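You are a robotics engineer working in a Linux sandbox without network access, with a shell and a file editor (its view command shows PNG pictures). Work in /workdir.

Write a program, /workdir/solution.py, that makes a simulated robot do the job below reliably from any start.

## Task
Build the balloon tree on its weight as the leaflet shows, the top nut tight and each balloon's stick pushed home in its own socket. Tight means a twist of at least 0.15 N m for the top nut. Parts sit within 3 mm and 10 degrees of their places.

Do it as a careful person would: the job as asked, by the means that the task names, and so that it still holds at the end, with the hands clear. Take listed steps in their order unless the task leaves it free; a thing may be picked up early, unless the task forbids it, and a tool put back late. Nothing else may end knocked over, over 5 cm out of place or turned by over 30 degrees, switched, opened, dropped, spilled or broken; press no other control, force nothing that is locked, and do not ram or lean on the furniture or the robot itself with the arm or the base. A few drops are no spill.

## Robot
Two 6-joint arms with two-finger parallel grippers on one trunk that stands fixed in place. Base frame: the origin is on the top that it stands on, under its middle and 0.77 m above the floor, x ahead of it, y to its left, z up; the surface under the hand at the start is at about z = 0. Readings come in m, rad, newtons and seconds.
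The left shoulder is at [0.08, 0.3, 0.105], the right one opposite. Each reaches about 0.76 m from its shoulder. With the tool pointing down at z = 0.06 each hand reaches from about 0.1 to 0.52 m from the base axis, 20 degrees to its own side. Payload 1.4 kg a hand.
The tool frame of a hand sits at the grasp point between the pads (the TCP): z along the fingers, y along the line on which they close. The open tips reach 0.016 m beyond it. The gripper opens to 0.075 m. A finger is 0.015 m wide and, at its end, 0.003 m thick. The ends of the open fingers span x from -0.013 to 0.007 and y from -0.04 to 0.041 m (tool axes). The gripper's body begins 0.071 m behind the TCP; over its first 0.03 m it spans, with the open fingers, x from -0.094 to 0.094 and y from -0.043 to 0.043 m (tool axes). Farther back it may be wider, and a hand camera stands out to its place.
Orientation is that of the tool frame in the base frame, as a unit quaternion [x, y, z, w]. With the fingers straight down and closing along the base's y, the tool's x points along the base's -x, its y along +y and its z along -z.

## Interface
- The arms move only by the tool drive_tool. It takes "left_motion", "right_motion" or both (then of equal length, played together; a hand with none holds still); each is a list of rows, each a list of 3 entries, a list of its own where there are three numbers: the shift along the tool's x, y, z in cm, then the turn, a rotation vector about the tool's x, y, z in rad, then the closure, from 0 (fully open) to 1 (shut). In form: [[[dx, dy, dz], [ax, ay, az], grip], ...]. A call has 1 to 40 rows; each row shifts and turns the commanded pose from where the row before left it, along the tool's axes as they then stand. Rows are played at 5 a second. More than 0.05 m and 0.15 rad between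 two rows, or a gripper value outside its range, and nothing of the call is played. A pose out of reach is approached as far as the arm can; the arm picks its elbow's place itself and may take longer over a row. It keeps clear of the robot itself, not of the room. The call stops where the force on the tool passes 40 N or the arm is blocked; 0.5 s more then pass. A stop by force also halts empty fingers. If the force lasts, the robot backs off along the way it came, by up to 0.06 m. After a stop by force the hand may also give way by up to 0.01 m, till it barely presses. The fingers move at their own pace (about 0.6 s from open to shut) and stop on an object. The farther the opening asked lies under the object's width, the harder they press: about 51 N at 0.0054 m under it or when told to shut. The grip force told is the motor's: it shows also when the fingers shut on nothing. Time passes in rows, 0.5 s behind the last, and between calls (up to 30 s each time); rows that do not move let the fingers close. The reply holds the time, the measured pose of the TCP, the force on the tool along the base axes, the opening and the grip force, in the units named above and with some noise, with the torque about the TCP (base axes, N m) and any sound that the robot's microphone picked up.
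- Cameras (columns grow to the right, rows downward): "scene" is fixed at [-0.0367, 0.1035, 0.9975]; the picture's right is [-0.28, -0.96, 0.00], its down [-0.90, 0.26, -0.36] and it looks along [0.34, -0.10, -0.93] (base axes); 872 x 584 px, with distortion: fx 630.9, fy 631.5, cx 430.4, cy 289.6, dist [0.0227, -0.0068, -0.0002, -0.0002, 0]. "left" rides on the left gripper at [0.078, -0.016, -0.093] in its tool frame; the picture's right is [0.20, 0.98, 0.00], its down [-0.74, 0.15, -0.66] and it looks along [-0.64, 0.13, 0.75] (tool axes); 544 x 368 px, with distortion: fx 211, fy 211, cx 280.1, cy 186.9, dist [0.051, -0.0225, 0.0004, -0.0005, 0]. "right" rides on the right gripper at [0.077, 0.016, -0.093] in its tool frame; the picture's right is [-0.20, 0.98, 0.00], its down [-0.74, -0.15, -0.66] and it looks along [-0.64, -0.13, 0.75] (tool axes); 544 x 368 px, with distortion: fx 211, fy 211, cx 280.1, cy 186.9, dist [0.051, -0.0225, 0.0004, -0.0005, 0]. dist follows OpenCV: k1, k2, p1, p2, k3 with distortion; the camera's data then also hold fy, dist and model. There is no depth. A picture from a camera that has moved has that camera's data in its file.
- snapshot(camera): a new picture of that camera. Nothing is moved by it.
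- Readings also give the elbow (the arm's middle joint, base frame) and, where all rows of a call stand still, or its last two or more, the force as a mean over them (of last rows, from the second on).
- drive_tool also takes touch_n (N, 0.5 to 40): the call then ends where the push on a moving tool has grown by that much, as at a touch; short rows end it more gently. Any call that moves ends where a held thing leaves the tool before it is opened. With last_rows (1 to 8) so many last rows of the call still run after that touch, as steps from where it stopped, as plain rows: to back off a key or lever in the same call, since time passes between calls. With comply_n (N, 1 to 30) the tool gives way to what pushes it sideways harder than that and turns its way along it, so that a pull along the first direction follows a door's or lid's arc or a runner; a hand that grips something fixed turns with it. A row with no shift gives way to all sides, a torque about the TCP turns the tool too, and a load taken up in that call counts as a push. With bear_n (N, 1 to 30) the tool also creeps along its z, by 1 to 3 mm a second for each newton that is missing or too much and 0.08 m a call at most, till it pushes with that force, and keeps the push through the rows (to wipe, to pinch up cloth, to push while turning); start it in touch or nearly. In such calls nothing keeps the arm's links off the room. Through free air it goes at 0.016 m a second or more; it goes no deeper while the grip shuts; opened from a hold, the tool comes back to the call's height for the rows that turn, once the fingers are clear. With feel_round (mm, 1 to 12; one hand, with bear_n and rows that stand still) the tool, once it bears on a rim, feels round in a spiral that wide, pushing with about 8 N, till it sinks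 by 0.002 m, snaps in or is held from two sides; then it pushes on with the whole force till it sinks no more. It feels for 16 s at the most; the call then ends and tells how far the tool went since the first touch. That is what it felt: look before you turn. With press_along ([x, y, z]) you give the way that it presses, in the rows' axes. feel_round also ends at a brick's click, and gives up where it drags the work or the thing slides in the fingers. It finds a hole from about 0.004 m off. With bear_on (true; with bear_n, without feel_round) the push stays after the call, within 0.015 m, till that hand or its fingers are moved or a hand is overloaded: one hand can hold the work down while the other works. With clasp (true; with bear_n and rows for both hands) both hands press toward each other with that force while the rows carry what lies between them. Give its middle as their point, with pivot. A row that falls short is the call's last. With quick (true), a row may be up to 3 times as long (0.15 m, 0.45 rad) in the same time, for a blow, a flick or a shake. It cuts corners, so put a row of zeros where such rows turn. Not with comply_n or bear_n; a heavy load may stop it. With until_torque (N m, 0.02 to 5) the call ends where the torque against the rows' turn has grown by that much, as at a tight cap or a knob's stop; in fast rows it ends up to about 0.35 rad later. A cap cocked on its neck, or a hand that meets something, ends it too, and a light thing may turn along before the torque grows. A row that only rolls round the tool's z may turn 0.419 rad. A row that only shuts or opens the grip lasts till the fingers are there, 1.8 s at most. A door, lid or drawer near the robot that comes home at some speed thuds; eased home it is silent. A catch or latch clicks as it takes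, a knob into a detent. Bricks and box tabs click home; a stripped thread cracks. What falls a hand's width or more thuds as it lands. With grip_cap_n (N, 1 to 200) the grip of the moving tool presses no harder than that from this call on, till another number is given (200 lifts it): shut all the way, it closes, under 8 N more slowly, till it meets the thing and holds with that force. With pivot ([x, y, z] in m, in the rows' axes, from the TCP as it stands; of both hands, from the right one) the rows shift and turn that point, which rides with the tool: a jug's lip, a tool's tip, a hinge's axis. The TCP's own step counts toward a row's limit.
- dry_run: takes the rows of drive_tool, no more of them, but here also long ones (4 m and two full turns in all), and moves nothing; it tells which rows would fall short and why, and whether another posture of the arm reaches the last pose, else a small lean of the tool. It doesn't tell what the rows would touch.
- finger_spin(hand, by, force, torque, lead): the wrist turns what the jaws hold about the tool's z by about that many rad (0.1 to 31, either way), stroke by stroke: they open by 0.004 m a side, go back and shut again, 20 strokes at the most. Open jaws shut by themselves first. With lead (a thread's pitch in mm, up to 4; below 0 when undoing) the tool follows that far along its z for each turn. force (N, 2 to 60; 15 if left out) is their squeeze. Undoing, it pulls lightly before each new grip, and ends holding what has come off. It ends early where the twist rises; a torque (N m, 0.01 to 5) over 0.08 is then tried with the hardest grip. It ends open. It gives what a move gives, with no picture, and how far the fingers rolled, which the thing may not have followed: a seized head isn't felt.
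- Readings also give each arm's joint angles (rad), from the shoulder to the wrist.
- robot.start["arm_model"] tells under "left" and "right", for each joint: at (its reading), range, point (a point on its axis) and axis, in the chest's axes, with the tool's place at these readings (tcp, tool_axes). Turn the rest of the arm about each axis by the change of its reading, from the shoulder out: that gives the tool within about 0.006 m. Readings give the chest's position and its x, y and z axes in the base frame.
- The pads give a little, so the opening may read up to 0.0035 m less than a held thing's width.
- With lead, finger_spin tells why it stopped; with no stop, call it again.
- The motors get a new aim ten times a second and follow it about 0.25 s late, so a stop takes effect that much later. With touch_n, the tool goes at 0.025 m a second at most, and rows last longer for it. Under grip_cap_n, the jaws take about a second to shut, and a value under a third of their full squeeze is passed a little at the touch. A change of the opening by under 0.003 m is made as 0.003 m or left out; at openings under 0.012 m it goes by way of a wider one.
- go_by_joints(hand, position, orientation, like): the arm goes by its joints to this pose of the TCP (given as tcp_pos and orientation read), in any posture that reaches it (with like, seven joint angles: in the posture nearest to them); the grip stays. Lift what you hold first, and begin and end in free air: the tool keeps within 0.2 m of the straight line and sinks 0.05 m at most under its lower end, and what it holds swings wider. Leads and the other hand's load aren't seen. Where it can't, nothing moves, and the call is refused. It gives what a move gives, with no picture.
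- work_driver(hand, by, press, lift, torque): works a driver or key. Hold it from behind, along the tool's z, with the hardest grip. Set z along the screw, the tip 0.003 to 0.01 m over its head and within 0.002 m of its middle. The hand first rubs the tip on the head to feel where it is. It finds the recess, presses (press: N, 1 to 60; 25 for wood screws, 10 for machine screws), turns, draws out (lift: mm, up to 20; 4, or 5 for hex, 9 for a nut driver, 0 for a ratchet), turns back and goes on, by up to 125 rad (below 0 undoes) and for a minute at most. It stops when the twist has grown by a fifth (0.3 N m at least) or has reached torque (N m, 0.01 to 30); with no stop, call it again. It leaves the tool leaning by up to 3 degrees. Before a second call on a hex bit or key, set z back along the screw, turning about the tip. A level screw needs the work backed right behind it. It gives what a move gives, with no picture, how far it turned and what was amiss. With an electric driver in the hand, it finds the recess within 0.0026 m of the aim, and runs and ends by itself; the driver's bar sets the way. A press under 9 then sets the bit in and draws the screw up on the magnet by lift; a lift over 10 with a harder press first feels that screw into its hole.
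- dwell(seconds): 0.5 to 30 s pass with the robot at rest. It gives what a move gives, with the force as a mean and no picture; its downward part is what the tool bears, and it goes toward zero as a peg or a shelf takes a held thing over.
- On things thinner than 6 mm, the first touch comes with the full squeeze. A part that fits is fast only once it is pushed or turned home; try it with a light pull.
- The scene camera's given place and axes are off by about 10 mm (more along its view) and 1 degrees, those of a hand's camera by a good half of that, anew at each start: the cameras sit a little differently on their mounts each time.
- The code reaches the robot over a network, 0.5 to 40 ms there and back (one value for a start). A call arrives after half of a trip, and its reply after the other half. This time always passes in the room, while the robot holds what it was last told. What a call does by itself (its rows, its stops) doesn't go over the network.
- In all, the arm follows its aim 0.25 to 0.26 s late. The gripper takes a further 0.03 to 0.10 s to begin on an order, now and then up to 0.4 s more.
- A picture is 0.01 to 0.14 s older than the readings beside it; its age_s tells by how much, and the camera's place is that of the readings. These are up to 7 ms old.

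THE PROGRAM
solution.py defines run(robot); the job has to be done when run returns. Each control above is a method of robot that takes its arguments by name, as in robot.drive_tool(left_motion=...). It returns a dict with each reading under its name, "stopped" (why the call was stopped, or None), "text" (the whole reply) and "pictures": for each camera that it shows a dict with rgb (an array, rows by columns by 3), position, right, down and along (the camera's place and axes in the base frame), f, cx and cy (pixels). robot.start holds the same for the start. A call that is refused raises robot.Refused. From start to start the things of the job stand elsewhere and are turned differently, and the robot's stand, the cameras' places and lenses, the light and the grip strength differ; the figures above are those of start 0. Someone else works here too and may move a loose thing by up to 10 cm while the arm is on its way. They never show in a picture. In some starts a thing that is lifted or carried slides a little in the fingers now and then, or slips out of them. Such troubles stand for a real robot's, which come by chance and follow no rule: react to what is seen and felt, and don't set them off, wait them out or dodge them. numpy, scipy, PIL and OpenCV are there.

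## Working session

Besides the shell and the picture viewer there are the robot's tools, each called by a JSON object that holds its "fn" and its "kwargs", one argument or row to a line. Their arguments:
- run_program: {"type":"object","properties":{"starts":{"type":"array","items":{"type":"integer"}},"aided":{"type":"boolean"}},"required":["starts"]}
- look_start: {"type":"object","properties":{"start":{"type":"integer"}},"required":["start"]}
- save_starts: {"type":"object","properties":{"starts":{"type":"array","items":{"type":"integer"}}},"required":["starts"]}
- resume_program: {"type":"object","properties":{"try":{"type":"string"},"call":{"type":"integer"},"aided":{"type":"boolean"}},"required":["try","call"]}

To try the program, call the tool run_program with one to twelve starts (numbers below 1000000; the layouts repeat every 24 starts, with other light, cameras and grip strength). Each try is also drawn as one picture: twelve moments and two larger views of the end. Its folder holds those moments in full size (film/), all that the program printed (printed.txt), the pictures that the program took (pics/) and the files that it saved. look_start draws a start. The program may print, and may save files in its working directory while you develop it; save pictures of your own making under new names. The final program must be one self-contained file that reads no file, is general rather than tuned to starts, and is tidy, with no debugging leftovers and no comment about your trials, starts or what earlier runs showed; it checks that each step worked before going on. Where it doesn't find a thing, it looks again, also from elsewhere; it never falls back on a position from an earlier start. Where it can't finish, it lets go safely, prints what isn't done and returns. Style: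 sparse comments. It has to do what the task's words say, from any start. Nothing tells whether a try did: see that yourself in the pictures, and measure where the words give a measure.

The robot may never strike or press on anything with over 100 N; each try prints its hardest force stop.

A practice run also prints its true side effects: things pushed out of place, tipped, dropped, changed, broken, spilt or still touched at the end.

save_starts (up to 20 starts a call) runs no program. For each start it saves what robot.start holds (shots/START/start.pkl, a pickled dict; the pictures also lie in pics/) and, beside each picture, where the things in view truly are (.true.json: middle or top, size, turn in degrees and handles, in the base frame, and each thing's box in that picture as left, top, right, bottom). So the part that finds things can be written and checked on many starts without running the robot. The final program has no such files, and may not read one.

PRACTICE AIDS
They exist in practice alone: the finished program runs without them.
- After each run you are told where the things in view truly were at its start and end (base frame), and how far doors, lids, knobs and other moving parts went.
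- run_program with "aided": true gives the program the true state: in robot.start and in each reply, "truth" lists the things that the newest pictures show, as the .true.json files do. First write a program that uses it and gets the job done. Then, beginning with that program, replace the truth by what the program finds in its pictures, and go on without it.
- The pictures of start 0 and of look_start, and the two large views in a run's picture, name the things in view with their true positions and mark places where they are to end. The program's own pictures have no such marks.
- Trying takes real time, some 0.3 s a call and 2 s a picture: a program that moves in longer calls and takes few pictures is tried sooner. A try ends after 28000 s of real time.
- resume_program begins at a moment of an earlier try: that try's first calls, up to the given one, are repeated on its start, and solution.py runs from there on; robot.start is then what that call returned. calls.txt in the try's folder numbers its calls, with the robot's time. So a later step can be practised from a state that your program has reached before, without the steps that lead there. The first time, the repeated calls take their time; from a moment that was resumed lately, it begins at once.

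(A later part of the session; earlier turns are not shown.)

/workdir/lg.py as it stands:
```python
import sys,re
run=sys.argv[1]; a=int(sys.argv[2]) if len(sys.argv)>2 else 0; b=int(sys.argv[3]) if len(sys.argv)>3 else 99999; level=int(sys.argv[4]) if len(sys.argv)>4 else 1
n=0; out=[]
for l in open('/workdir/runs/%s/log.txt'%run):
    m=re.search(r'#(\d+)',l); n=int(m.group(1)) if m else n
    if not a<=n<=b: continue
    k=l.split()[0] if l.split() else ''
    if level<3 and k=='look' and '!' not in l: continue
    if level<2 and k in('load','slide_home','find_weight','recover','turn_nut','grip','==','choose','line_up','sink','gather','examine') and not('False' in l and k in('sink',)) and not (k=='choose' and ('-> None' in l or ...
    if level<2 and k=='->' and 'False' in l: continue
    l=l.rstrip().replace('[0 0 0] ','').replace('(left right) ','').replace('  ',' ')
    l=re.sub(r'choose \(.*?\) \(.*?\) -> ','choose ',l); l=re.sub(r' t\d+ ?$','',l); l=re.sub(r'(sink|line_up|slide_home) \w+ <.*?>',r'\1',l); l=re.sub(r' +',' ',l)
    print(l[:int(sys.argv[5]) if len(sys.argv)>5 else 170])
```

{"fn": "run_program", "kwargs": {
  "starts": [50,65,48,49,54,58,59,60,61,62,63,64],
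  "aided": true
}}

```text
start 50: the program ran to its end; ended at 1500 s after 1011 calls; force stops 0; side effects: none; picture: runs/042_start50/film.png
truly, at the start (base frame, m): balloon weight middle [0.252, 0.028, 0.064], turned -9.0 degrees; pegged bow middle [0.229, -0.318, 0.016], turned 63.0 degrees; spacer sleeve middle [0.254, -0.146, 0.03], turned -49.0 degrees; four-socket hub middle [0.38, -0.181, 0.032], turned -90.0 degrees; spacer sleeve middle [0.386, -0.297, 0.03], turned -2.0 degrees; two-socket hub middle [0.31, -0.197, 0.031], turned -67.0 degrees; pink heart balloon middle [0.272, 0.316, 0.073], turned -91.0 degrees; pink heart balloon middle [0.344, 0.175, 0.073], turned -90.0 degrees; teal round balloon middle [0.199, 0.283, 0.076], turned -90.0 degrees; teal round balloon middle [0.416, 0.207, 0.076], turned -88.0 degrees; purple heart balloon middle [0.2, 0.175, 0.073], turned -90.0 degrees; purple heart balloon middle [0.344, 0.283, 0.073], turned -90.0 degrees; gold star balloon middle [0.471, 0.365, 0.012], turned -173.0 degrees; top nut middle [0.339, -0.327, 0.013], turned -107.0 degrees; balloon block middle [0.31, 0.246, 0.011], turned -90.0 degrees; hub board middle [0.305, -0.218, 0.009], turned -90.0 degrees
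truly, at the end (base frame, m): balloon weight middle [0.202, -0.038, 0.064], turned -1.0 degrees; pegged bow middle [0.2, -0.085, 0.042], turned 89.0 degrees; spacer sleeve middle [0.202, -0.038, 0.046], turned -23.0 degrees; four-socket hub middle [0.202, -0.037, 0.072], turned -4.0 degrees; spacer sleeve middle [0.202, -0.038, 0.087], turned 116.0 degrees; two-socket hub middle [0.202, -0.037, 0.111], turned -3.0 degrees; pink heart balloon middle [0.145, -0.085, 0.11], turned 4.0 degrees; pink heart balloon middle [0.251, -0.093, 0.109], turned -162.0 degrees; teal round balloon middle [0.151, 0.02, 0.112], turned 15.0 degrees; teal round balloon middle [0.259, 0.013, 0.111], turned -26.0 degrees; purple heart balloon middle [0.264, -0.04, 0.161], turned 161.0 degrees; purple heart balloon middle [0.14, -0.035, 0.162], turned -5.0 degrees; gold star balloon middle [0.202, -0.038, 0.198], turned 173.0 degrees; top nut middle [0.202, -0.038, 0.134], turned -169.0 degrees; hair roller middle [0.25, -0.754, 0.133], turned -180.0 degrees; hair roller middle [0.3, -0.754, 0.133], turned -180.0 degrees
truly, parts that move: white drawer unit top drawer slides from 0 (shut) to 250 (open) mm: 0 at the start, 0 to 0 on the way, 0 at the end
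undone [] #1008 t1500 cpu 164 rss 306

start 65: the program ran to its end; ended at 1687 s after 1156 calls; force stops 0; side effects: none; picture: runs/042_start65/film.png
truly, at the start (base frame, m): balloon weight middle [0.312, 0.009, 0.064], turned -91.0 degrees; pegged bow middle [0.333, -0.323, 0.017], turned -6.0 degrees; spacer sleeve middle [0.294, -0.174, 0.03], turned -9.0 degrees; four-socket hub middle [0.38, -0.181, 0.032], turned -90.0 degrees; spacer sleeve middle [0.44, -0.125, 0.012], turned -157.0 degrees; two-socket hub middle [0.211, -0.339, 0.014], turned 151.0 degrees; pink heart balloon middle [0.269, 0.309, 0.073], turned -90.0 degrees; pink heart balloon middle [0.342, 0.167, 0.073], turned -90.0 degrees; teal round balloon middle [0.198, 0.273, 0.076], turned -90.0 degrees; teal round balloon middle [0.492, -0.059, 0.014], turned 6.0 degrees; purple heart balloon middle [0.198, 0.166, 0.073], turned -90.0 degrees; purple heart balloon middle [0.341, 0.275, 0.073], turned -90.0 degrees; gold star balloon middle [0.416, 0.31, 0.07], turned -89.0 degrees; top nut middle [0.285, -0.224, 0.031], turned 86.0 degrees; balloon block middle [0.308, 0.237, 0.011], turned -90.0 degrees; hub board middle [0.305, -0.218, 0.009], turned -90.0 degrees
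truly, at the end (base frame, m): balloon weight middle [0.207, -0.02, 0.064], turned -32.0 degrees; pegged bow middle [0.182, -0.061, 0.042], turned 57.0 degrees; spacer sleeve middle [0.207, -0.021, 0.046], turned 66.0 degrees; four-socket hub middle [0.207, -0.02, 0.072], turned -123.0 degrees; spacer sleeve middle [0.208, -0.02, 0.087], turned -102.0 degrees; two-socket hub middle [0.207, -0.02, 0.111], turned -36.0 degrees; pink heart balloon middle [0.222, -0.093, 0.109], turned 168.0 degrees; pink heart balloon middle [0.135, -0.034, 0.11], turned -43.0 degrees; teal round balloon middle [0.282, -0.005, 0.111], turned -55.0 degrees; teal round balloon middle [0.192, 0.055, 0.111], turned -12.0 degrees; purple heart balloon middle [0.258, -0.057, 0.161], turned 122.0 degrees; purple heart balloon middle [0.157, 0.017, 0.161], turned -58.0 degrees; gold star balloon middle [0.207, -0.02, 0.198], turned -30.0 degrees; top nut middle [0.207, -0.02, 0.134], turned -122.0 degrees; hair roller middle [0.25, -0.754, 0.133], turned -180.0 degrees; hair roller middle [0.3, -0.754, 0.133], turned -180.0 degrees
truly, parts that move: white drawer unit top drawer slides from 0 (shut) to 250 (open) mm: 0 at the start, 0 to 0 on the way, 0 at the end
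Setback: the right arm cannot reach there
Setback: no way was found to bring the top nut in
undone [] #1154 t1687 cpu 193 rss 284

start 48: the program ran to its end; ended at 1490 s after 1000 calls; force stops 0; side effects: none; picture: runs/042_start48/film.png
truly, at the start (base frame, m): balloon weight middle [0.358, -0.004, 0.064], turned 22.0 degrees; pegged bow middle [0.281, -0.364, 0.018], turned -58.0 degrees; spacer sleeve middle [0.231, -0.2, 0.03], turned -76.0 degrees; four-socket hub middle [0.381, -0.173, 0.032], turned -88.0 degrees; spacer sleeve middle [0.426, -0.311, 0.011], turned -8.0 degrees; two-socket hub middle [0.233, -0.148, 0.031], turned 161.0 degrees; pink heart balloon middle [0.266, 0.306, 0.073], turned -86.0 degrees; pink heart balloon middle [0.351, 0.169, 0.073], turned -86.0 degrees; teal round balloon middle [0.198, 0.267, 0.076], turned -86.0 degrees; teal round balloon middle [0.445, 0.217, 0.034], turned 135.0 degrees; purple heart balloon middle [0.206, 0.159, 0.073], turned -86.0 degrees; purple heart balloon middle [0.341, 0.278, 0.073], turned -86.0 degrees; gold star balloon middle [0.413, 0.317, 0.07], turned -84.0 degrees; top nut middle [0.32, -0.419, 0.013], turned -88.0 degrees; balloon block middle [0.31, 0.238, 0.011], turned -86.0 degrees; hub board middle [0.307, -0.212, 0.009], turned -88.0 degrees
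truly, at the end (base frame, m): balloon weight middle [0.189, -0.002, 0.064], turned 13.0 degrees; pegged bow middle [0.2, -0.049, 0.042], turned 20.0 degrees; spacer sleeve middle [0.19, -0.002, 0.046], turned -92.0 degrees; four-socket hub middle [0.19, -0.002, 0.072], turned -77.0 degrees; spacer sleeve middle [0.189, -0.002, 0.087], turned -124.0 degrees; two-socket hub middle [0.189, -0.002, 0.111], turned -169.0 degrees; pink heart balloon middle [0.252, -0.041, 0.109], turned -145.0 degrees; pink heart balloon middle [0.15, -0.065, 0.109], turned -9.0 degrees; teal round balloon middle [0.125, 0.039, 0.111], turned -145.0 degrees; teal round balloon middle [0.23, 0.063, 0.111], turned 28.0 degrees; purple heart balloon middle [0.25, 0.009, 0.162], turned -172.0 degrees; purple heart balloon middle [0.128, -0.013, 0.161], turned 33.0 degrees; gold star balloon middle [0.192, -0.002, 0.198], turned 11.0 degrees; top nut middle [0.189, -0.002, 0.134], turned -3.0 degrees; hair roller middle [0.25, -0.754, 0.133], turned -180.0 degrees; hair roller middle [0.3, -0.754, 0.133], turned -180.0 degrees
undone [] #999 t1490 cpu 176 rss 313

start 49: the program ran to its end; ended at 1607 s after 1073 calls; force stops 0; side effects: none; picture: runs/042_start49/film.png
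truly, at the start (base frame, m): balloon weight middle [0.243, 0.037, 0.064], turned 21.0 degrees; pegged bow middle [0.244, -0.319, 0.02], turned 79.0 degrees; spacer sleeve middle [0.351, -0.222, 0.03], turned 69.0 degrees; four-socket hub middle [0.385, -0.123, 0.032], turned -87.0 degrees; spacer sleeve middle [0.39, 0.013, 0.012], turned 105.0 degrees; two-socket hub middle [0.268, -0.172, 0.031], turned 20.0 degrees; pink heart balloon middle [0.26, 0.366, 0.073], turned -87.0 degrees; pink heart balloon middle [0.34, 0.225, 0.073], turned -32.0 degrees; teal round balloon middle [0.191, 0.325, 0.076], turned -87.0 degrees; teal round balloon middle [0.409, 0.262, 0.076], turned -87.0 degrees; purple heart balloon middle [0.183, 0.144, 0.011], turned 110.0 degrees; purple heart balloon middle [0.336, 0.335, 0.073], turned -110.0 degrees; gold star balloon middle [0.406, 0.372, 0.07], turned -87.0 degrees; top nut middle [0.299, -0.277, 0.013], turned -27.0 degrees; balloon block middle [0.302, 0.295, 0.011], turned -87.0 degrees; hub board middle [0.313, -0.164, 0.009], turned -87.0 degrees
truly, at the end (base frame, m): balloon weight middle [0.244, 0.037, 0.064], turned 21.0 degrees; four-socket hub middle [0.244, 0.037, 0.072], turned -70.0 degrees; spacer sleeve middle [0.243, 0.037, 0.087], turned 86.0 degrees; two-socket hub middle [0.244, 0.036, 0.111], turned 18.0 degrees; pink heart balloon middle [0.212, -0.03, 0.109], turned -3.0 degrees; pink heart balloon middle [0.311, 0.005, 0.109], turned -138.0 degrees; teal round balloon middle [0.175, 0.069, 0.112], turned 38.0 degrees; teal round balloon middle [0.277, 0.106, 0.111], turned -2.0 degrees; purple heart balloon middle [0.184, 0.017, 0.161], turned 176.0 degrees; purple heart balloon middle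 [0.303, 0.054, 0.162], turned 20.0 degrees; gold star balloon middle [0.243, 0.038, 0.198], turned 31.0 degrees; top nut middle [0.244, 0.037, 0.134], turned 168.0 degrees; hair roller middle [0.25, -0.704, 0.133], turned -180.0 degrees; hair roller middle [0.3, -0.704, 0.133], turned -180.0 degrees; hair roller middle [0.35, -0.704, 0.133], turned -180.0 degrees; sand satin eyeshadow palette lid middle [0.265, -0.784, 0.205], turned to -0.0 degrees (shut 0.0, open 115.0)
truly, parts that move: sand satin eyeshadow palette lid turns from 0 (shut) to 115 (open) degrees: -0 at the start, -0 to -0 on the way, -0 at the end; white drawer unit top drawer slides from 0 (shut) to 250 (open) mm: 0 at the start, 0 to 0 on the way, 0 at the end
Setback: the left arm was held up
undone [] #1071 t1607 cpu 182 rss 312

start 54: the program ran to its end; ended at 1473 s after 979 calls; force stops 0; side effects: none; picture: runs/042_start54/film.png
truly, at the start (base frame, m): balloon weight middle [0.283, -0.025, 0.064], turned 71.0 degrees; pegged bow middle [0.22, -0.327, 0.02], turned -142.0 degrees; spacer sleeve middle [0.284, -0.241, 0.03], turned 12.0 degrees; four-socket hub middle [0.377, -0.175, 0.032], turned -89.0 degrees; spacer sleeve middle [0.448, -0.032, 0.012], turned 81.0 degrees; two-socket hub middle [0.291, -0.176, 0.031], turned -89.0 degrees; pink heart balloon middle [0.264, 0.3, 0.073], turned -71.0 degrees; pink heart balloon middle [0.345, 0.163, 0.073], turned -85.0 degrees; teal round balloon middle [0.342, 0.368, 0.022], turned 167.0 degrees; teal round balloon middle [0.415, 0.201, 0.076], turned -85.0 degrees; purple heart balloon middle [0.161, 0.118, 0.012], turned 4.0 degrees; purple heart balloon middle [0.337, 0.271, 0.073], turned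 -85.0 degrees; gold star balloon middle [0.416, 0.307, 0.034], turned -71.0 degrees; top nut middle [0.222, -0.177, 0.035], turned -89.0 degrees; balloon block middle [0.306, 0.23, 0.011], turned -85.0 degrees; hub board middle [0.303, -0.213, 0.009], turned -89.0 degrees
truly, at the end (base frame, m): balloon weight middle [0.245, -0.04, 0.064], turned 90.0 degrees; spacer sleeve middle [0.245, -0.04, 0.087], turned 36.0 degrees; four-socket hub middle [0.245, -0.04, 0.072], turned -90.0 degrees; two-socket hub middle [0.245, -0.04, 0.111], turned -91.0 degrees; pink heart balloon middle [0.298, 0.012, 0.109], turned -69.0 degrees; pink heart balloon middle [0.297, -0.092, 0.109], turned -112.0 degrees; teal round balloon middle [0.192, 0.015, 0.111], turned -76.0 degrees; teal round balloon middle [0.191, -0.093, 0.111], turned -68.0 degrees; purple heart balloon middle [0.244, -0.102, 0.162], turned 87.0 degrees; purple heart balloon middle [0.246, 0.022, 0.162], turned -90.0 degrees; gold star balloon middle [0.245, -0.04, 0.198], turned -89.0 degrees; top nut middle [0.245, -0.04, 0.134], turned -116.0 degrees; hair roller middle [0.25, -0.754, 0.133], turned -180.0 degrees; hair roller middle [0.3, -0.754, 0.133], turned -180.0 degrees; hair roller middle [0.35, -0.754, 0.133], turned -180.0 degrees; balloon block middle [0.309, 0.234, 0.011], turned -86.0 degrees
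truly, parts that move: white drawer unit top drawer slides from 0 (shut) to 250 (open) mm: 0 at the start, 0 to 0 on the way, 0 at the end
undone [] #979 t1473 cpu 165 rss 304

start 58: the program ran to its end; ended at 1365 s after 900 calls; force stops 0; side effects: none; picture: runs/042_start58/film.png
truly, at the start (base frame, m): balloon weight middle [0.267, -0.015, 0.064], turned -16.0 degrees; pegged bow middle [0.29, -0.327, 0.02], turned -113.0 degrees; spacer sleeve middle [0.354, -0.354, 0.011], turned -9.0 degrees; four-socket hub middle [0.402, -0.183, 0.032], turned -95.0 degrees; spacer sleeve middle [0.396, -0.075, 0.012], turned -121.0 degrees; two-socket hub middle [0.316, -0.175, 0.031], turned -95.0 degrees; pink heart balloon middle [0.247, 0.294, 0.073], turned -84.0 degrees; pink heart balloon middle [0.328, 0.159, 0.073], turned -84.0 degrees; teal round balloon middle [0.178, 0.25, 0.076], turned -89.0 degrees; teal round balloon middle [0.399, 0.201, 0.076], turned -86.0 degrees; purple heart balloon middle [0.19, 0.143, 0.073], turned -83.0 degrees; purple heart balloon middle [0.321, 0.264, 0.073], turned -95.0 degrees; gold star balloon middle [0.387, 0.308, 0.07], turned -84.0 degrees; top nut middle [0.24, -0.191, 0.031], turned 11.0 degrees; hub board middle [0.324, -0.213, 0.009], turned -95.0 degrees; balloon block middle [0.287, 0.225, 0.011], turned -84.0 degrees
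truly, at the end (base frame, m): balloon weight middle [0.267, -0.015, 0.064], turned -17.0 degrees; pegged bow middle [0.253, -0.06, 0.042], turned 155.0 degrees; spacer sleeve middle [0.267, -0.014, 0.087], turned 87.0 degrees; four-socket hub middle [0.267, -0.015, 0.072], turned -110.0 degrees; spacer sleeve middle [0.267, -0.015, 0.046], turned -50.0 degrees; two-socket hub middle [0.267, -0.015, 0.111], turned 159.0 degrees; pink heart balloon middle [0.299, -0.081, 0.109], turned -178.0 degrees; pink heart balloon middle [0.2, -0.046, 0.109], turned -41.0 degrees; teal round balloon middle [0.234, 0.055, 0.111], turned 2.0 degrees; teal round balloon middle [0.336, 0.018, 0.111], turned -42.0 degrees; purple heart balloon middle [0.21, 0.01, 0.162], turned -15.0 degrees; purple heart balloon middle [0.325, -0.037, 0.161], turned -180.0 degrees; gold star balloon middle [0.266, -0.016, 0.198], turned -16.0 degrees; top nut middle [0.267, -0.015, 0.134], turned -99.0 degrees; hair roller middle [0.25, -0.754, 0.133], turned 180.0 degrees; hair roller middle [0.3, -0.754, 0.133], turned 180.0 degrees
undone [] #899 t1365 cpu 152 rss 298

start 59: the program ran to its end; ended at 1624 s after 1038 calls; force stops 0; side effects: none; picture: runs/042_start59/film.png
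truly, at the start (base frame, m): balloon weight middle [0.297, -0.041, 0.064], turned 10.0 degrees; pegged bow middle [0.261, -0.378, 0.02], turned 120.0 degrees; spacer sleeve middle [0.334, -0.327, 0.03], turned 45.0 degrees; four-socket hub middle [0.392, -0.231, 0.032], turned -90.0 degrees; spacer sleeve middle [0.372, -0.166, 0.011], turned -6.0 degrees; two-socket hub middle [0.298, -0.21, 0.031], turned -122.0 degrees; pink heart balloon middle [0.265, 0.268, 0.073], turned -91.0 degrees; pink heart balloon middle [0.335, 0.125, 0.073], turned -91.0 degrees; teal round balloon middle [0.194, 0.233, 0.076], turned -91.0 degrees; teal round balloon middle [0.409, 0.156, 0.076], turned -91.0 degrees; purple heart balloon middle [0.191, 0.126, 0.073], turned -91.0 degrees; purple heart balloon middle [0.337, 0.232, 0.073], turned -91.0 degrees; gold star balloon middle [0.412, 0.261, 0.034], turned 177.0 degrees; top nut middle [0.237, -0.23, 0.035], turned -90.0 degrees; hub board middle [0.317, -0.267, 0.009], turned -90.0 degrees; balloon block middle [0.303, 0.196, 0.011], turned -91.0 degrees
truly, at the end (base frame, m): balloon weight middle [0.201, -0.026, 0.064], turned -16.0 degrees; spacer sleeve middle [0.202, -0.025, 0.046], turned 57.0 degrees; four-socket hub middle [0.201, -0.026, 0.072], turned -107.0 degrees; spacer sleeve middle [0.201, -0.026, 0.087], turned 114.0 degrees; two-socket hub middle [0.201, -0.026, 0.111], turned 162.0 degrees; pink heart balloon middle [0.236, -0.09, 0.11], turned 169.0 degrees; pink heart balloon middle [0.136, -0.06, 0.109], turned -39.0 degrees; teal round balloon middle [0.165, 0.041, 0.112], turned -3.0 degrees; teal round balloon middle [0.269, 0.01, 0.111], turned -39.0 degrees; purple heart balloon middle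 [0.259, -0.047, 0.162], turned -21.0 degrees; purple heart balloon middle [0.142, -0.006, 0.161], turned 140.0 degrees; gold star balloon middle [0.202, -0.022, 0.198], turned 168.0 degrees; top nut middle [0.201, -0.026, 0.134], turned -100.0 degrees; hub board middle [0.317, -0.267, 0.009], turned -90.0 degrees; hair roller middle [0.25, -0.804, 0.133], turned 180.0 degrees; hair roller middle [0.3, -0.804, 0.133], turned 180.0 degrees
Setback: the fingers did not shut on the purple
Setback: the purple is not where it was
undone [] #1036 t1624 cpu 176 rss 308

start 60: the program ran to its end; ended at 2096 s after 1466 calls; force stops 0; side effects: none; picture: runs/042_start60/film.png
truly, at the start (base frame, m): balloon weight middle [0.311, -0.032, 0.064], turned -1.0 degrees; pegged bow middle [0.233, -0.28, 0.025], turned -93.0 degrees; spacer sleeve middle [0.346, -0.281, 0.03], turned 26.0 degrees; four-socket hub middle [0.387, -0.205, 0.032], turned -93.0 degrees; spacer sleeve middle [0.427, -0.021, 0.012], turned -157.0 degrees; two-socket hub middle [0.301, -0.201, 0.031], turned -93.0 degrees; pink heart balloon middle [0.273, 0.316, 0.073], turned -91.0 degrees; pink heart balloon middle [0.344, 0.172, 0.073], turned -90.0 degrees; teal round balloon middle [0.152, 0.281, 0.012], turned -21.0 degrees; teal round balloon middle [0.416, 0.204, 0.076], turned -89.0 degrees; purple heart balloon middle [0.212, 0.112, 0.021], turned -75.0 degrees; purple heart balloon middle [0.345, 0.281, 0.073], turned -90.0 degrees; gold star balloon middle [0.417, 0.313, 0.07], turned -15.0 degrees; top nut middle [0.258, -0.213, 0.031], turned -67.0 degrees; hub board middle [0.311, -0.239, 0.009], turned -93.0 degrees; balloon block middle [0.311,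 0.243, 0.011], turned -90.0 degrees
truly, at the end (base frame, m): balloon weight middle [0.253, -0.018, 0.064], turned -2.0 degrees; pegged bow middle [0.251, -0.066, 0.042], turned -30.0 degrees; spacer sleeve middle [0.254, -0.018, 0.046], turned -42.0 degrees; four-socket hub middle [0.253, -0.018, 0.072], turned -94.0 degrees; spacer sleeve middle [0.252, -0.018, 0.087], turned -44.0 degrees; two-socket hub middle [0.253, -0.018, 0.111], turned -4.0 degrees; pink heart balloon middle [0.301, -0.074, 0.109], turned -162.0 degrees; pink heart balloon middle [0.197, -0.066, 0.109], turned -26.0 degrees; teal round balloon middle [0.311, 0.032, 0.111], turned -26.0 degrees; teal round balloon middle [0.203, 0.04, 0.111], turned -162.0 degrees; purple heart balloon middle [0.192, -0.013, 0.162], turned -3.0 degrees; purple heart balloon middle [0.315, -0.022, 0.161], turned 154.0 degrees; gold star balloon middle [0.254, -0.015, 0.198], turned 5.0 degrees; top nut middle [0.253, -0.018, 0.134], turned -163.0 degrees; hair roller middle [0.25, -0.754, 0.133], turned -180.0 degrees; hair roller middle [0.3, -0.754, 0.133], turned -180.0 degrees
truly, parts that move: white drawer unit top drawer slides from 0 (shut) to 250 (open) mm: 0 at the start, 0 to 0 on the way, 0 at the end
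Setback: the bow does not go in
Setback: the bow does not go in
Setback: the bow does not go in
undone [] #1464 t2096 cpu 220 rss 323

start 61: the program ran to its end; ended at 1544 s after 1029 calls; force stops 0; side effects: none; picture: runs/042_start61/film.png
truly, at the start (base frame, m): balloon weight middle [0.362, -0.001, 0.064], turned -37.0 degrees; pegged bow middle [0.23, -0.263, 0.025], turned -90.0 degrees; spacer sleeve middle [0.22, -0.322, 0.012], turned -40.0 degrees; four-socket hub middle [0.38, -0.181, 0.032], turned -90.0 degrees; spacer sleeve middle [0.475, -0.264, 0.012], turned 161.0 degrees; two-socket hub middle [0.262, -0.163, 0.031], turned 70.0 degrees; pink heart balloon middle [0.272, 0.319, 0.073], turned -90.0 degrees; pink heart balloon middle [0.344, 0.176, 0.073], turned -90.0 degrees; teal round balloon middle [0.154, 0.299, 0.012], turned 23.0 degrees; teal round balloon middle [0.416, 0.209, 0.076], turned -89.0 degrees; purple heart balloon middle [0.2, 0.175, 0.073], turned -90.0 degrees; purple heart balloon middle [0.348, 0.282, 0.073], turned -93.0 degrees; gold star balloon middle [0.412, 0.3, 0.034], turned 77.0 degrees; top nut middle [0.295, -0.33, 0.013], turned -77.0 degrees; balloon block middle [0.31, 0.246, 0.011], turned -90.0 degrees; hub board middle [0.305, -0.218, 0.009], turned -90.0 degrees
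truly, at the end (base frame, m): balloon weight middle [0.269, 0.038, 0.064], turned 0.0 degrees; pegged bow middle [0.269, -0.01, 0.042], turned -132.0 degrees; spacer sleeve middle [0.269, 0.038, 0.087], turned 137.0 degrees; four-socket hub middle [0.269, 0.038, 0.072], turned -92.0 degrees; two-socket hub middle [0.269, 0.038, 0.111], turned 177.0 degrees; pink heart balloon middle [0.32, -0.015, 0.109], turned -160.0 degrees; pink heart balloon middle [0.216, -0.012, 0.109], turned -24.0 degrees; teal round balloon middle [0.325, 0.091, 0.111], turned -23.0 degrees; teal round balloon middle [0.217, 0.094, 0.111], turned -159.0 degrees; purple heart balloon middle [0.331, 0.034, 0.161], turned 155.0 degrees; purple heart balloon middle [0.207, 0.041, 0.162], turned -3.0 degrees; gold star balloon middle [0.269, 0.042, 0.198], turned -1.0 degrees; top nut middle [0.269, 0.038, 0.134], turned -91.0 degrees; hair roller middle [0.25, -0.754, 0.133], turned -180.0 degrees; hair roller middle [0.3, -0.754, 0.133], turned -180.0 degrees; hair roller middle [0.35, -0.754, 0.133], turned -180.0 degrees
truly, parts that move: white drawer unit top drawer slides from 0 (shut) to 250 (open) mm: 0 at the start, 0 to 0 on the way, 0 at the end
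Setback: the sleeve is not where it was
undone [] #1028 t1544 cpu 174 rss 305

start 62: the program ran to its end; ended at 1750 s after 1146 calls; force stops 0; side effects: none; picture: runs/042_start62/film.png
truly, at the start (base frame, m): balloon weight middle [0.256, -0.021, 0.064], turned 106.0 degrees; pegged bow middle [0.255, -0.328, 0.02], turned 36.0 degrees; spacer sleeve middle [0.305, -0.263, 0.03], turned -90.0 degrees; four-socket hub middle [0.38, -0.181, 0.032], turned -90.0 degrees; spacer sleeve middle [0.391, -0.118, 0.012], turned -7.0 degrees; two-socket hub middle [0.294, -0.181, 0.031], turned -90.0 degrees; pink heart balloon middle [0.271, 0.317, 0.073], turned -91.0 degrees; pink heart balloon middle [0.343, 0.174, 0.073], turned -90.0 degrees; teal round balloon middle [0.182, 0.66, 0.014], turned 11.0 degrees; teal round balloon middle [0.425, -0.055, 0.012], turned -167.0 degrees; purple heart balloon middle [0.2, 0.175, 0.073], turned -90.0 degrees; purple heart balloon middle [0.343, 0.284, 0.073], turned -90.0 degrees; gold star balloon middle [0.42, 0.318, 0.07], turned -87.0 degrees; top nut middle [0.225, -0.181, 0.035], turned -90.0 degrees; balloon block middle [0.31, 0.246, 0.011], turned -90.0 degrees; hub board middle [0.305, -0.218, 0.009], turned -90.0 degrees
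truly, at the end (base frame, m): balloon weight middle [0.188, 0.02, 0.064], turned 17.0 degrees; pegged bow middle [0.202, -0.026, 0.042], turned 107.0 degrees; four-socket hub middle [0.188, 0.02, 0.072], turned -74.0 degrees; spacer sleeve middle [0.188, 0.019, 0.087], turned 9.0 degrees; two-socket hub middle [0.188, 0.02, 0.111], turned -166.0 degrees; pink heart balloon middle [0.253, -0.016, 0.109], turned -142.0 degrees; pink heart balloon middle [0.152, -0.044, 0.109], turned -6.0 degrees; teal round balloon middle [0.121, 0.057, 0.111], turned 38.0 degrees; teal round balloon middle [0.226, 0.087, 0.111], turned 173.0 degrees; purple heart balloon middle [0.127, 0.007, 0.161], turned -153.0 degrees; purple heart balloon middle [0.247, 0.036, 0.162], turned 11.0 degrees; gold star balloon middle [0.191, 0.019, 0.198], turned 16.0 degrees; top nut middle [0.188, 0.02, 0.134], turned -95.0 degrees; hair roller middle [0.25, -0.754, 0.133], turned -180.0 degrees; hair roller middle [0.3, -0.754, 0.133], turned -180.0 degrees; hair roller middle [0.35, -0.754, 0.133], turned -180.0 degrees
truly, parts that move: white drawer unit top drawer slides from 0 (shut) to 250 (open) mm: 0 at the start, 0 to 0 on the way, 0 at the end; wide acrylic chest bottom left drawer slides from 0 (shut) to 107 (open) mm: 0 at the start, 0 to 0 on the way, 0 at the end; wide acrylic chest top left drawer slides from 0 (shut) to 107 (open) mm: -0 at the start, -0 to -0 on the way, -0 at the end
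undone [] #1145 t1750 cpu 199 rss 303

start 63: the program ran to its end; ended at 1658 s after 1099 calls; force stops 0; side effects: none; picture: runs/042_start63/film.png
truly, at the start (base frame, m): balloon weight middle [0.317, -0.02, 0.064], turned -1.0 degrees; pegged bow middle [0.24, -0.28, 0.025], turned -93.0 degrees; spacer sleeve middle [0.346, -0.29, 0.03], turned -82.0 degrees; four-socket hub middle [0.393, -0.205, 0.032], turned -93.0 degrees; spacer sleeve middle [0.411, -0.051, 0.012], turned -173.0 degrees; two-socket hub middle [0.316, -0.221, 0.031], turned -126.0 degrees; pink heart balloon middle [0.272, 0.318, 0.073], turned -91.0 degrees; pink heart balloon middle [0.344, 0.176, 0.073], turned -90.0 degrees; teal round balloon middle [0.199, 0.283, 0.076], turned -90.0 degrees; teal round balloon middle [0.416, 0.211, 0.076], turned -88.0 degrees; purple heart balloon middle [0.13, 0.048, 0.02], turned -56.0 degrees; purple heart balloon middle [0.344, 0.284, 0.073], turned -90.0 degrees; gold star balloon middle [0.365, 0.316, 0.034], turned 53.0 degrees; top nut middle [0.327, -0.341, 0.013], turned -109.0 degrees; hub board middle [0.317, -0.239, 0.009], turned -93.0 degrees; balloon block middle [0.31, 0.246, 0.011], turned -90.0 degrees
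truly, at the end (base frame, m): balloon weight middle [0.286, -0.021, 0.064], turned 0.0 degrees; pegged bow middle [0.286, -0.069, 0.042], turned 133.0 degrees; spacer sleeve middle [0.286, -0.021, 0.087], turned 85.0 degrees; four-socket hub middle [0.286, -0.021, 0.072], turned -91.0 degrees; spacer sleeve middle [0.286, -0.021, 0.046], turned -158.0 degrees; two-socket hub middle [0.286, -0.021, 0.111], turned 178.0 degrees; pink heart balloon middle [0.337, -0.074, 0.109], turned -159.0 degrees; pink heart balloon middle [0.232, -0.071, 0.109], turned -24.0 degrees; teal round balloon middle [0.341, 0.032, 0.111], turned 157.0 degrees; teal round balloon middle [0.233, 0.035, 0.111], turned -159.0 degrees; purple heart balloon middle [0.348, -0.023, 0.161], turned 7.0 degrees; purple heart balloon middle [0.224, -0.019, 0.161], turned 20.0 degrees; gold star balloon middle [0.286, -0.017, 0.198], turned 2.0 degrees; top nut middle [0.286, -0.021, 0.134], turned -138.0 degrees; hair roller middle [0.25, -0.754, 0.133], turned -180.0 degrees; hair roller middle [0.3, -0.754, 0.133], turned -180.0 degrees
undone [] #1097 t1658 cpu 177 rss 290

start 64: the program ran to its end; ended at 1468 s after 1004 calls; force stops 0; side effects: none; picture: runs/042_start64/film.png
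truly, at the start (base frame, m): balloon weight middle [0.32, -0.019, 0.064], turned -179.0 degrees; pegged bow middle [0.229, -0.301, 0.025], turned -88.0 degrees; spacer sleeve middle [0.275, -0.352, 0.012], turned 127.0 degrees; four-socket hub middle [0.375, -0.213, 0.032], turned -88.0 degrees; spacer sleeve middle [0.433, -0.323, 0.012], turned 11.0 degrees; two-socket hub middle [0.289, -0.216, 0.031], turned -88.0 degrees; pink heart balloon middle [0.27, 0.276, 0.073], turned -79.0 degrees; pink heart balloon middle [0.361, 0.146, 0.073], turned -79.0 degrees; teal round balloon middle [0.205, 0.226, 0.076], turned -89.0 degrees; teal round balloon middle [0.43, 0.193, 0.076], turned -76.0 degrees; purple heart balloon middle [0.131, 0.097, 0.011], turned -63.0 degrees; purple heart balloon middle [0.346, 0.254, 0.073], turned -83.0 degrees; gold star balloon middle [0.409, 0.297, 0.07], turned -68.0 degrees; top nut middle [0.22, -0.219, 0.035], turned -88.0 degrees; hub board middle [0.302, -0.253, 0.009], turned -88.0 degrees; balloon block middle [0.316, 0.21, 0.011], turned -80.0 degrees
truly, at the end (base frame, m): balloon weight middle [0.304, -0.074, 0.064], turned -179.0 degrees; pegged bow middle [0.303, -0.026, 0.042], turned -30.0 degrees; four-socket hub middle [0.305, -0.074, 0.072], turned -92.0 degrees; two-socket hub middle [0.304, -0.074, 0.111], turned 176.0 degrees; pink heart balloon middle [0.255, -0.02, 0.109], turned -161.0 degrees; pink heart balloon middle [0.359, -0.024, 0.109], turned -24.0 degrees; teal round balloon middle [0.357, -0.13, 0.111], turned -160.0 degrees; teal round balloon middle [0.248, -0.125, 0.112], turned -74.0 degrees; purple heart balloon middle [0.243, -0.071, 0.162], turned -6.0 degrees; purple heart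 balloon middle [0.366, -0.078, 0.162], turned 176.0 degrees; gold star balloon middle [0.302, -0.074, 0.198], turned 2.0 degrees; top nut middle [0.304, -0.074, 0.134], turned -114.0 degrees; hair roller middle [0.25, -0.754, 0.133], turned -180.0 degrees; hair roller middle [0.3, -0.754, 0.133], turned -180.0 degrees; hair roller middle [0.35, -0.754, 0.133], turned -180.0 degrees; hub board middle [0.302, -0.25, 0.009], turned -87.0 degrees
Setback: the fingers did not shut on the sleeve
undone [] #1004 t1468 cpu 154 rss 290
```

```bash
cd /workdir; grep -n "!!" runs/042_*/log.txt | cut -c1-150; python lg.py 042_start60 130 720 2 190 | grep -v "^== ck\|^fetched\|^recover\|locate" | head -90
```

```text
runs/042_start49/log.txt:182:  !! the left arm was held up (in put) #335 t486
runs/042_start59/log.txt:310:    !! the fingers did not shut on the purple (in grip) #557 t927
runs/042_start59/log.txt:326:    !! the purple is not where it was (in grip) #582 t968
runs/042_start60/log.txt:93:  !! the bow does not go in (in put) #301 t449
runs/042_start60/log.txt:143:  !! the bow does not go in (in put) #451 t617
runs/042_start60/log.txt:199:  !! the bow does not go in (in put) #594 t788
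runs/042_start61/log.txt:31:    !! the sleeve is not where it was (in grip) #92 t181
runs/042_start64/log.txt:151:    !! the fingers did not shut on the sleeve (in grip) #324 t434
runs/042_start65/log.txt:91:    !! the right arm cannot reach there (in grip) #174 t290
 load sleeve moved [-0.5 -0.1 0.2 -1. 1.9 -0.5] gap20.5 F[-1 4 1]
 line_up -> rel[ 0. 0.3 95.7 0.4 0.2 -0.9] gap20.5 F[ 0 -2 1] #143
 feel_in True -0.0,0.4,3.1 0.2,-1.0,-0.2 0.2,-0.5,-3.0 -0.4,0.9,-7.3 gap20.5 F[ 0 -3 0] #146
 feel_in True -0.4,0.9,4.3 -0.2,0.1,3.8 0.5,-0.6,-2.2 -0.1,0.0,-5.6 0.2,0.7,-9.7 gap20.5 F[0 6 2] #150
 sink 0.0746 3 -> True rel[ 0. -0.7 71.4 0.2 -0.7 0.2] gap20.5 F[-1 6 2] #151
 sink 0 3 -> True rel[-0.1 -0.4 -0.1 0.6 -0.1 -0.3] gap20.5 F[0 0 3] #152
 load sleeve moved [-0.1 0.1 -0.1 0.2 -0.3 0.4] gap20.5 F[-2 -2 0]
 slide_home -> True rel[-0.3 0.2 0.4 0.1 0.3 -0.3] gap20.5 F[-2 -2 0] #156
 -> off [ 0.6 -0.1 -0.1 -0.1 -0.1 0. ] TRUE weight [253, -18, 64] y-2.0 t0 | sleeve [254, -18, 47] y-41.0 t0 | sleeve [427, -21, 12] y-157.0 t0 cpu4
choose (<bow> bow right dome/a0/z8 [ 234 -277 18] None) effort #164
take right bow dome/a0/z8 [ 234 -277 18] 6 #164
 grip right bow dome/a0/z8 (right) 6 -> gap38.5 F[0 0 3] #173
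draw_out True steps 2 [0.2 0.5 8.6] gap38.5 F[-3 0 -3] #175
load bow moved [ 0.4 0.1 0.8 -0.6 1.7 1. ] gap37.7 F[-1 0 -4]
choose (<bow> bow right held/a-1/z0 None None) #179
put right <bow> #179
 load bow moved [-1.1 0. 0.3 -0.6 4.1 1. ] gap37.7 F[-1 -1 1]
 line_up -> rel[-0.2 -0.1 15.7 0.4 0.4 -0.5] gap37.7 F[-1 -2 -2] #191
 feel_in False -0.3,0.0,3.2 0.8,0.7,0.6 -0.4,0.2,0.1 -0.2,-0.2,-1.3 -0.0,-0.7,-2.2 -0.0,-0.4,-2.4 -0.1,-0.4,-2.4 0.0,1.1,-1.1 0.6,1.5,-1.9 0.1,1.2,-2.5 -0.5,0.1,-1.0 -1.3,0.2,-1.9 -0.7,0.4,-
 slide_home -> False rel[-1.5 2.2 10.6 0.9 0.5 1.7] gap37.7 F[-2 -2 3] #213
 load bow moved [-0.7 -0.2 0. 0.6 -3.2 0. ] gap37.5 F[ 0 -1 -4]
 line_up -> rel[ 0.1 -0.2 17.1 0.5 -0.5 2.1] gap37.5 F[-2 -2 0] #225
 feel_in False 0.2,-0.0,4.6 0.1,1.3,1.5 -0.4,0.8,1.5 -0.8,0.7,1.2 -0.9,0.8,1.2 -1.0,0.7,1.2 -1.3,0.5,1.2 -1.3,0.5,1.2 -1.3,0.5,1.2 -1.4,0.4,1.2 -1.4,0.4,1.3 -1.4,0.4,1.3 -1.4,0.4,1.2 -1.4,0.
 slide_home -> False rel[-1.4 0.5 11.4 1.4 0.3 1.9] gap37.5 F[-1 0 3] #247
 load bow moved [-0.3 0. -0.6 0.4 -1.4 0.2] gap37.5 F[ 1 0 -3]
 line_up -> rel[-0.7 1.1 16.3 0.4 0.5 2.3] gap37.5 F[-2 0 1] #278
 feel_in False -0.8,1.2,3.8 -0.8,1.1,3.8 -0.8,1.0,3.8 -0.8,1.0,3.8 -0.8,1.0,3.8 -0.8,1.0,3.8 -0.9,0.9,3.8 -0.9,0.9,3.8 -0.9,0.9,3.8 -0.9,0.9,3.8 -0.9,0.9,3.8 -0.9,0.9,3.8 -0.9,0.8,3.8 -1.2,1
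 slide_home -> False rel[-1.1 0.9 14.6 0.7 0.7 2.1] gap37.5 F[-2 -1 0] #300
 !! the bow does not go in (in put) #301
 set_down right #306
examine bow #313
 gather (. . .) {'bow': 1} False -> bow[ 316 -408 11]/t39/1.33 missing {} #319
choose (<bow> bow right dome/a-35/z8 [ 316 -409 11] None) #321
take right bow dome/a-35/z8 [ 316 -409 11] 200 #321
 grip right bow dome/a-35/z8 (right) 200 -> gap37.5 F[ 5 -2 0] #329
load bow moved [-0.3 -0.1 -0.2 0.2 -0.6 0.2] gap37.5 F[-1 0 -4]
choose (<bow> bow right held/a0/z0 None None) #333
put right <bow> #333
 load bow moved [-1.2 -0.7 -1.3 1.6 0.5 -0.2] gap37.5 F[2 1 3]
 line_up -> rel[ 0.4 0.3 17.3 0.1 1.3 2.5] gap37.5 F[ 0 1 -1] #348
 feel_in False 0.1,0.3,4.8 -2.5,0.3,0.6 -0.9,0.1,0.4 0.1,-0.3,-0.6 -0.3,-1.3,-0.9 0.2,-0.5,0.0 0.7,0.9,-1.1 -0.1,-1.7,-1.0 0.4,-0.5,0.5 0.5,0.8,-1.1 -0.3,-1.7,-1.0 0.0,-0.7,-0.0 0.2,0.0,-0.9
 slide_home -> False rel[ 0.7 0.9 11.6 -0.2 0.9 0.3] gap37.5 F[-1 -4 5] #370
 load bow moved [-0. -0.6 0.7 0.1 -1.3 -0.3] gap37.5 F[-1 0 -3]
 look #386 l+r: bow 140/0.35 weight 541/0.53 board 58/0.09!
 look #393 l+r: bow 140/0.35 weight 541/0.56 board 58/0.14!
 line_up -> rel[ 0.4 -0.3 14.8 -0.1 -0.8 0.2] gap37.5 F[ 1 -1 2] #393
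 feel_in False 0.6,-0.3,2.3 0.2,0.6,-0.3 -0.5,-0.5,-1.8 -0.6,-0.7,-2.1 -0.7,-0.7,-2.1 -0.0,-0.1,-1.2 0.4,0.5,-1.7 -0.0,-1.9,-1.7 0.4,-0.6,-0.3 0.4,0.2,-1.7 0.1,-1.9,-1.7 0.6,-0.7,-0.4 0.7,0.
 slide_home -> False rel[ 0.1 -1.3 10.7 -1.5 0.5 0.1] gap37.5 F[-3 -4 5] #415
 load bow moved [ 0. -0.3 -0.2 -0.3 1.9 -0.6] gap37.5 F[ 0 0 -3]
 line_up -> rel[-0.3 0.2 17.3 0.2 -0.3 0.1] gap37.5 F[-1 5 0] #428
 feel_in False -0.2,0.2,4.8 -1.7,0.7,0.6 -0.8,0.3,0.1 1.7,-0.5,-0.9 2.5,-0.5,1.2 -0.3,0.1,1.7 -0.9,0.3,-1.1 -1.0,0.1,-2.0 -1.2,-0.2,-2.5 -0.9,-0.2,-1.6 -0.6,0.0,-2.2 -1.7,-1.1,-2.5 -0.6,-0.4
 slide_home -> False rel[-1.7 -0.9 9.9 -0.1 0.9 -0. ] gap37.5 F[-3 -2 6] #450
 !! the bow does not go in (in put) #451
 set_down right #456
examine bow #466
 gather (. . .) {'bow': 1} False -> bow[ 395 -457 13]/t38/1.31 missing {} #472
choose (<bow> bow right dome/a-35/z8 [ 395 -457 13] None) #474
take right bow dome/a-35/z8 [ 395 -457 13] 200 #474
 grip right bow dome/a-35/z8 (right) 200 -> gap37.7 F[ 3 -2 0] #483
load bow moved [-0.4 -0.1 -0.3 0.1 -0.8 0.2] gap37.7 F[ 0 0 -4]
choose (<bow> bow right held/a-27/z0 None None) #487
put right <bow> #487
 load bow moved [-1.9 0.4 0.3 1.4 3.6 -0.1] gap37.5 F[0 1 2]
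 line_up -> rel[ 0.1 0.4 15.6 -0.2 -0.5 -1.1] gap37.5 F[6 0 1] #499
 feel_in False 0.3,0.4,3.1 -0.5,-1.4,0.5 0.7,0.1,-0.4 0.3,0.1,-1.4 -0.1,-0.3,-1.8 -0.7,-0.3,-2.3 -0.4,-0.3,-1.1 0.4,-0.4,-2.2 0.0,-0.9,-2.2 -0.1,-0.2,-0.9 0.8,0.7,-1.9 -1.3,-1.0,-1.9 -0.0,-0
 slide_home -> False rel[-0.4 1.4 10.8 -1.7 -1. -0.8] gap37.5 F[-2 -2 4] #521
 load bow moved [ 0.8 0.1 -0.1 1. -0.9 1.7] gap37.5 F[ 1 0 -3]
 line_up -> rel[-0.2 0.2 17.3 -0.3 -0.8 -1. ] gap37.5 F[4 1 0] #537
 feel_in False -0.0,0.1,4.8 0.6,0.1,2.2 0.4,-0.8,-0.6 -0.9,-1.0,-1.1 -0.5,-0.7,-0.3 0.8,0.6,-1.5 -1.9,-0.8,-1.6 -0.6,-0.8,-0.4 -0.2,-0.3,-1.4 -0.4,-0.6,-1.6 -1.1,-1.1,-1.4 -0.7,-0.8,-0.4 0.2
 slide_home -> False rel[-1.8 -0.1 10.6 -2.1 1. -0.3] gap37.5 F[-2 -2 7] #559
 load bow moved [-0.7 -0.1 0.9 0.7 1.1 1.2] gap37.5 F[ 1 0 -3]
 line_up -> rel[-0.1 -0.1 15.1 1.6 0.2 1.3] gap37.5 F[4 0 1] #575
 feel_in True -0.2,0.3,2.6 0.5,0.3,-0.7 0.4,-0.1,-2.2 -0.5,-0.7,-2.9 -1.5,-0.5,-2.9 -0.9,-0.3,-1.7 -0.5,0.1,-2.6 -1.2,-0.2,-3.0 -2.1,0.6,-2.6 -0.8,0.5,-2.7 -1.2,1.0,-2.0 -1.6,-0.2,-3.3 -1.7,
 sink 0 1 -> True rel[-1.7 1.4 2.9 -0.2 0.7 -0.4] gap37.5 F[6 2 2] #589
 load bow moved [ 0.4 -0. -0.4 -0.1 0.4 0. ] gap37.5 F[-1 -2 2]
 slide_home -> False rel[-2.3 0.9 2.3 -0.1 1.1 -0.5] gap37.5 F[-1 -2 2] #593
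 !! the bow does not go in (in put) #594
 set_down right #599
examine bow #606
 gather (. . .) {'bow': 1} False -> bow[ 197 -426 12]/t38/1.42 missing {} #612
choose (<bow> bow right dome/a-35/z8 [ 197 -426 12] None) #614
take right bow dome/a-35/z8 [ 197 -426 12] 200 #614
 grip right bow dome/a-35/z8 (right) 200 -> gap37.5 F[-1 -1 2] #622
load bow moved [-0.1 0. -0.2 -0.1 -0.2 0.1] gap37.5 F[-1 -1 -4]
choose (<bow> bow right held/a-34/z0 None None) #626
put right <bow> #626
 load bow moved [ 0.1 -0.3 1.1 -0.5 0.5 -0.4] gap37.0 F[-2 0 2]
 line_up -> rel[ 0.1 0. 14.8 -0.5 -0.6 -0.1] gap37.0 F[-2 0 2] #636
 feel_in True 0.2,-0.1,2.3 0.6,0.5,-0.8 -0.1,0.0,-3.3 -0.2,-0.0,-6.3 gap37.0 F[-2 0 2] #639
 sink 0 1 -> True rel[-0.7 -0.7 1.1 0. 0.4 0. ] gap37.0 F[6 0 2] #640
```

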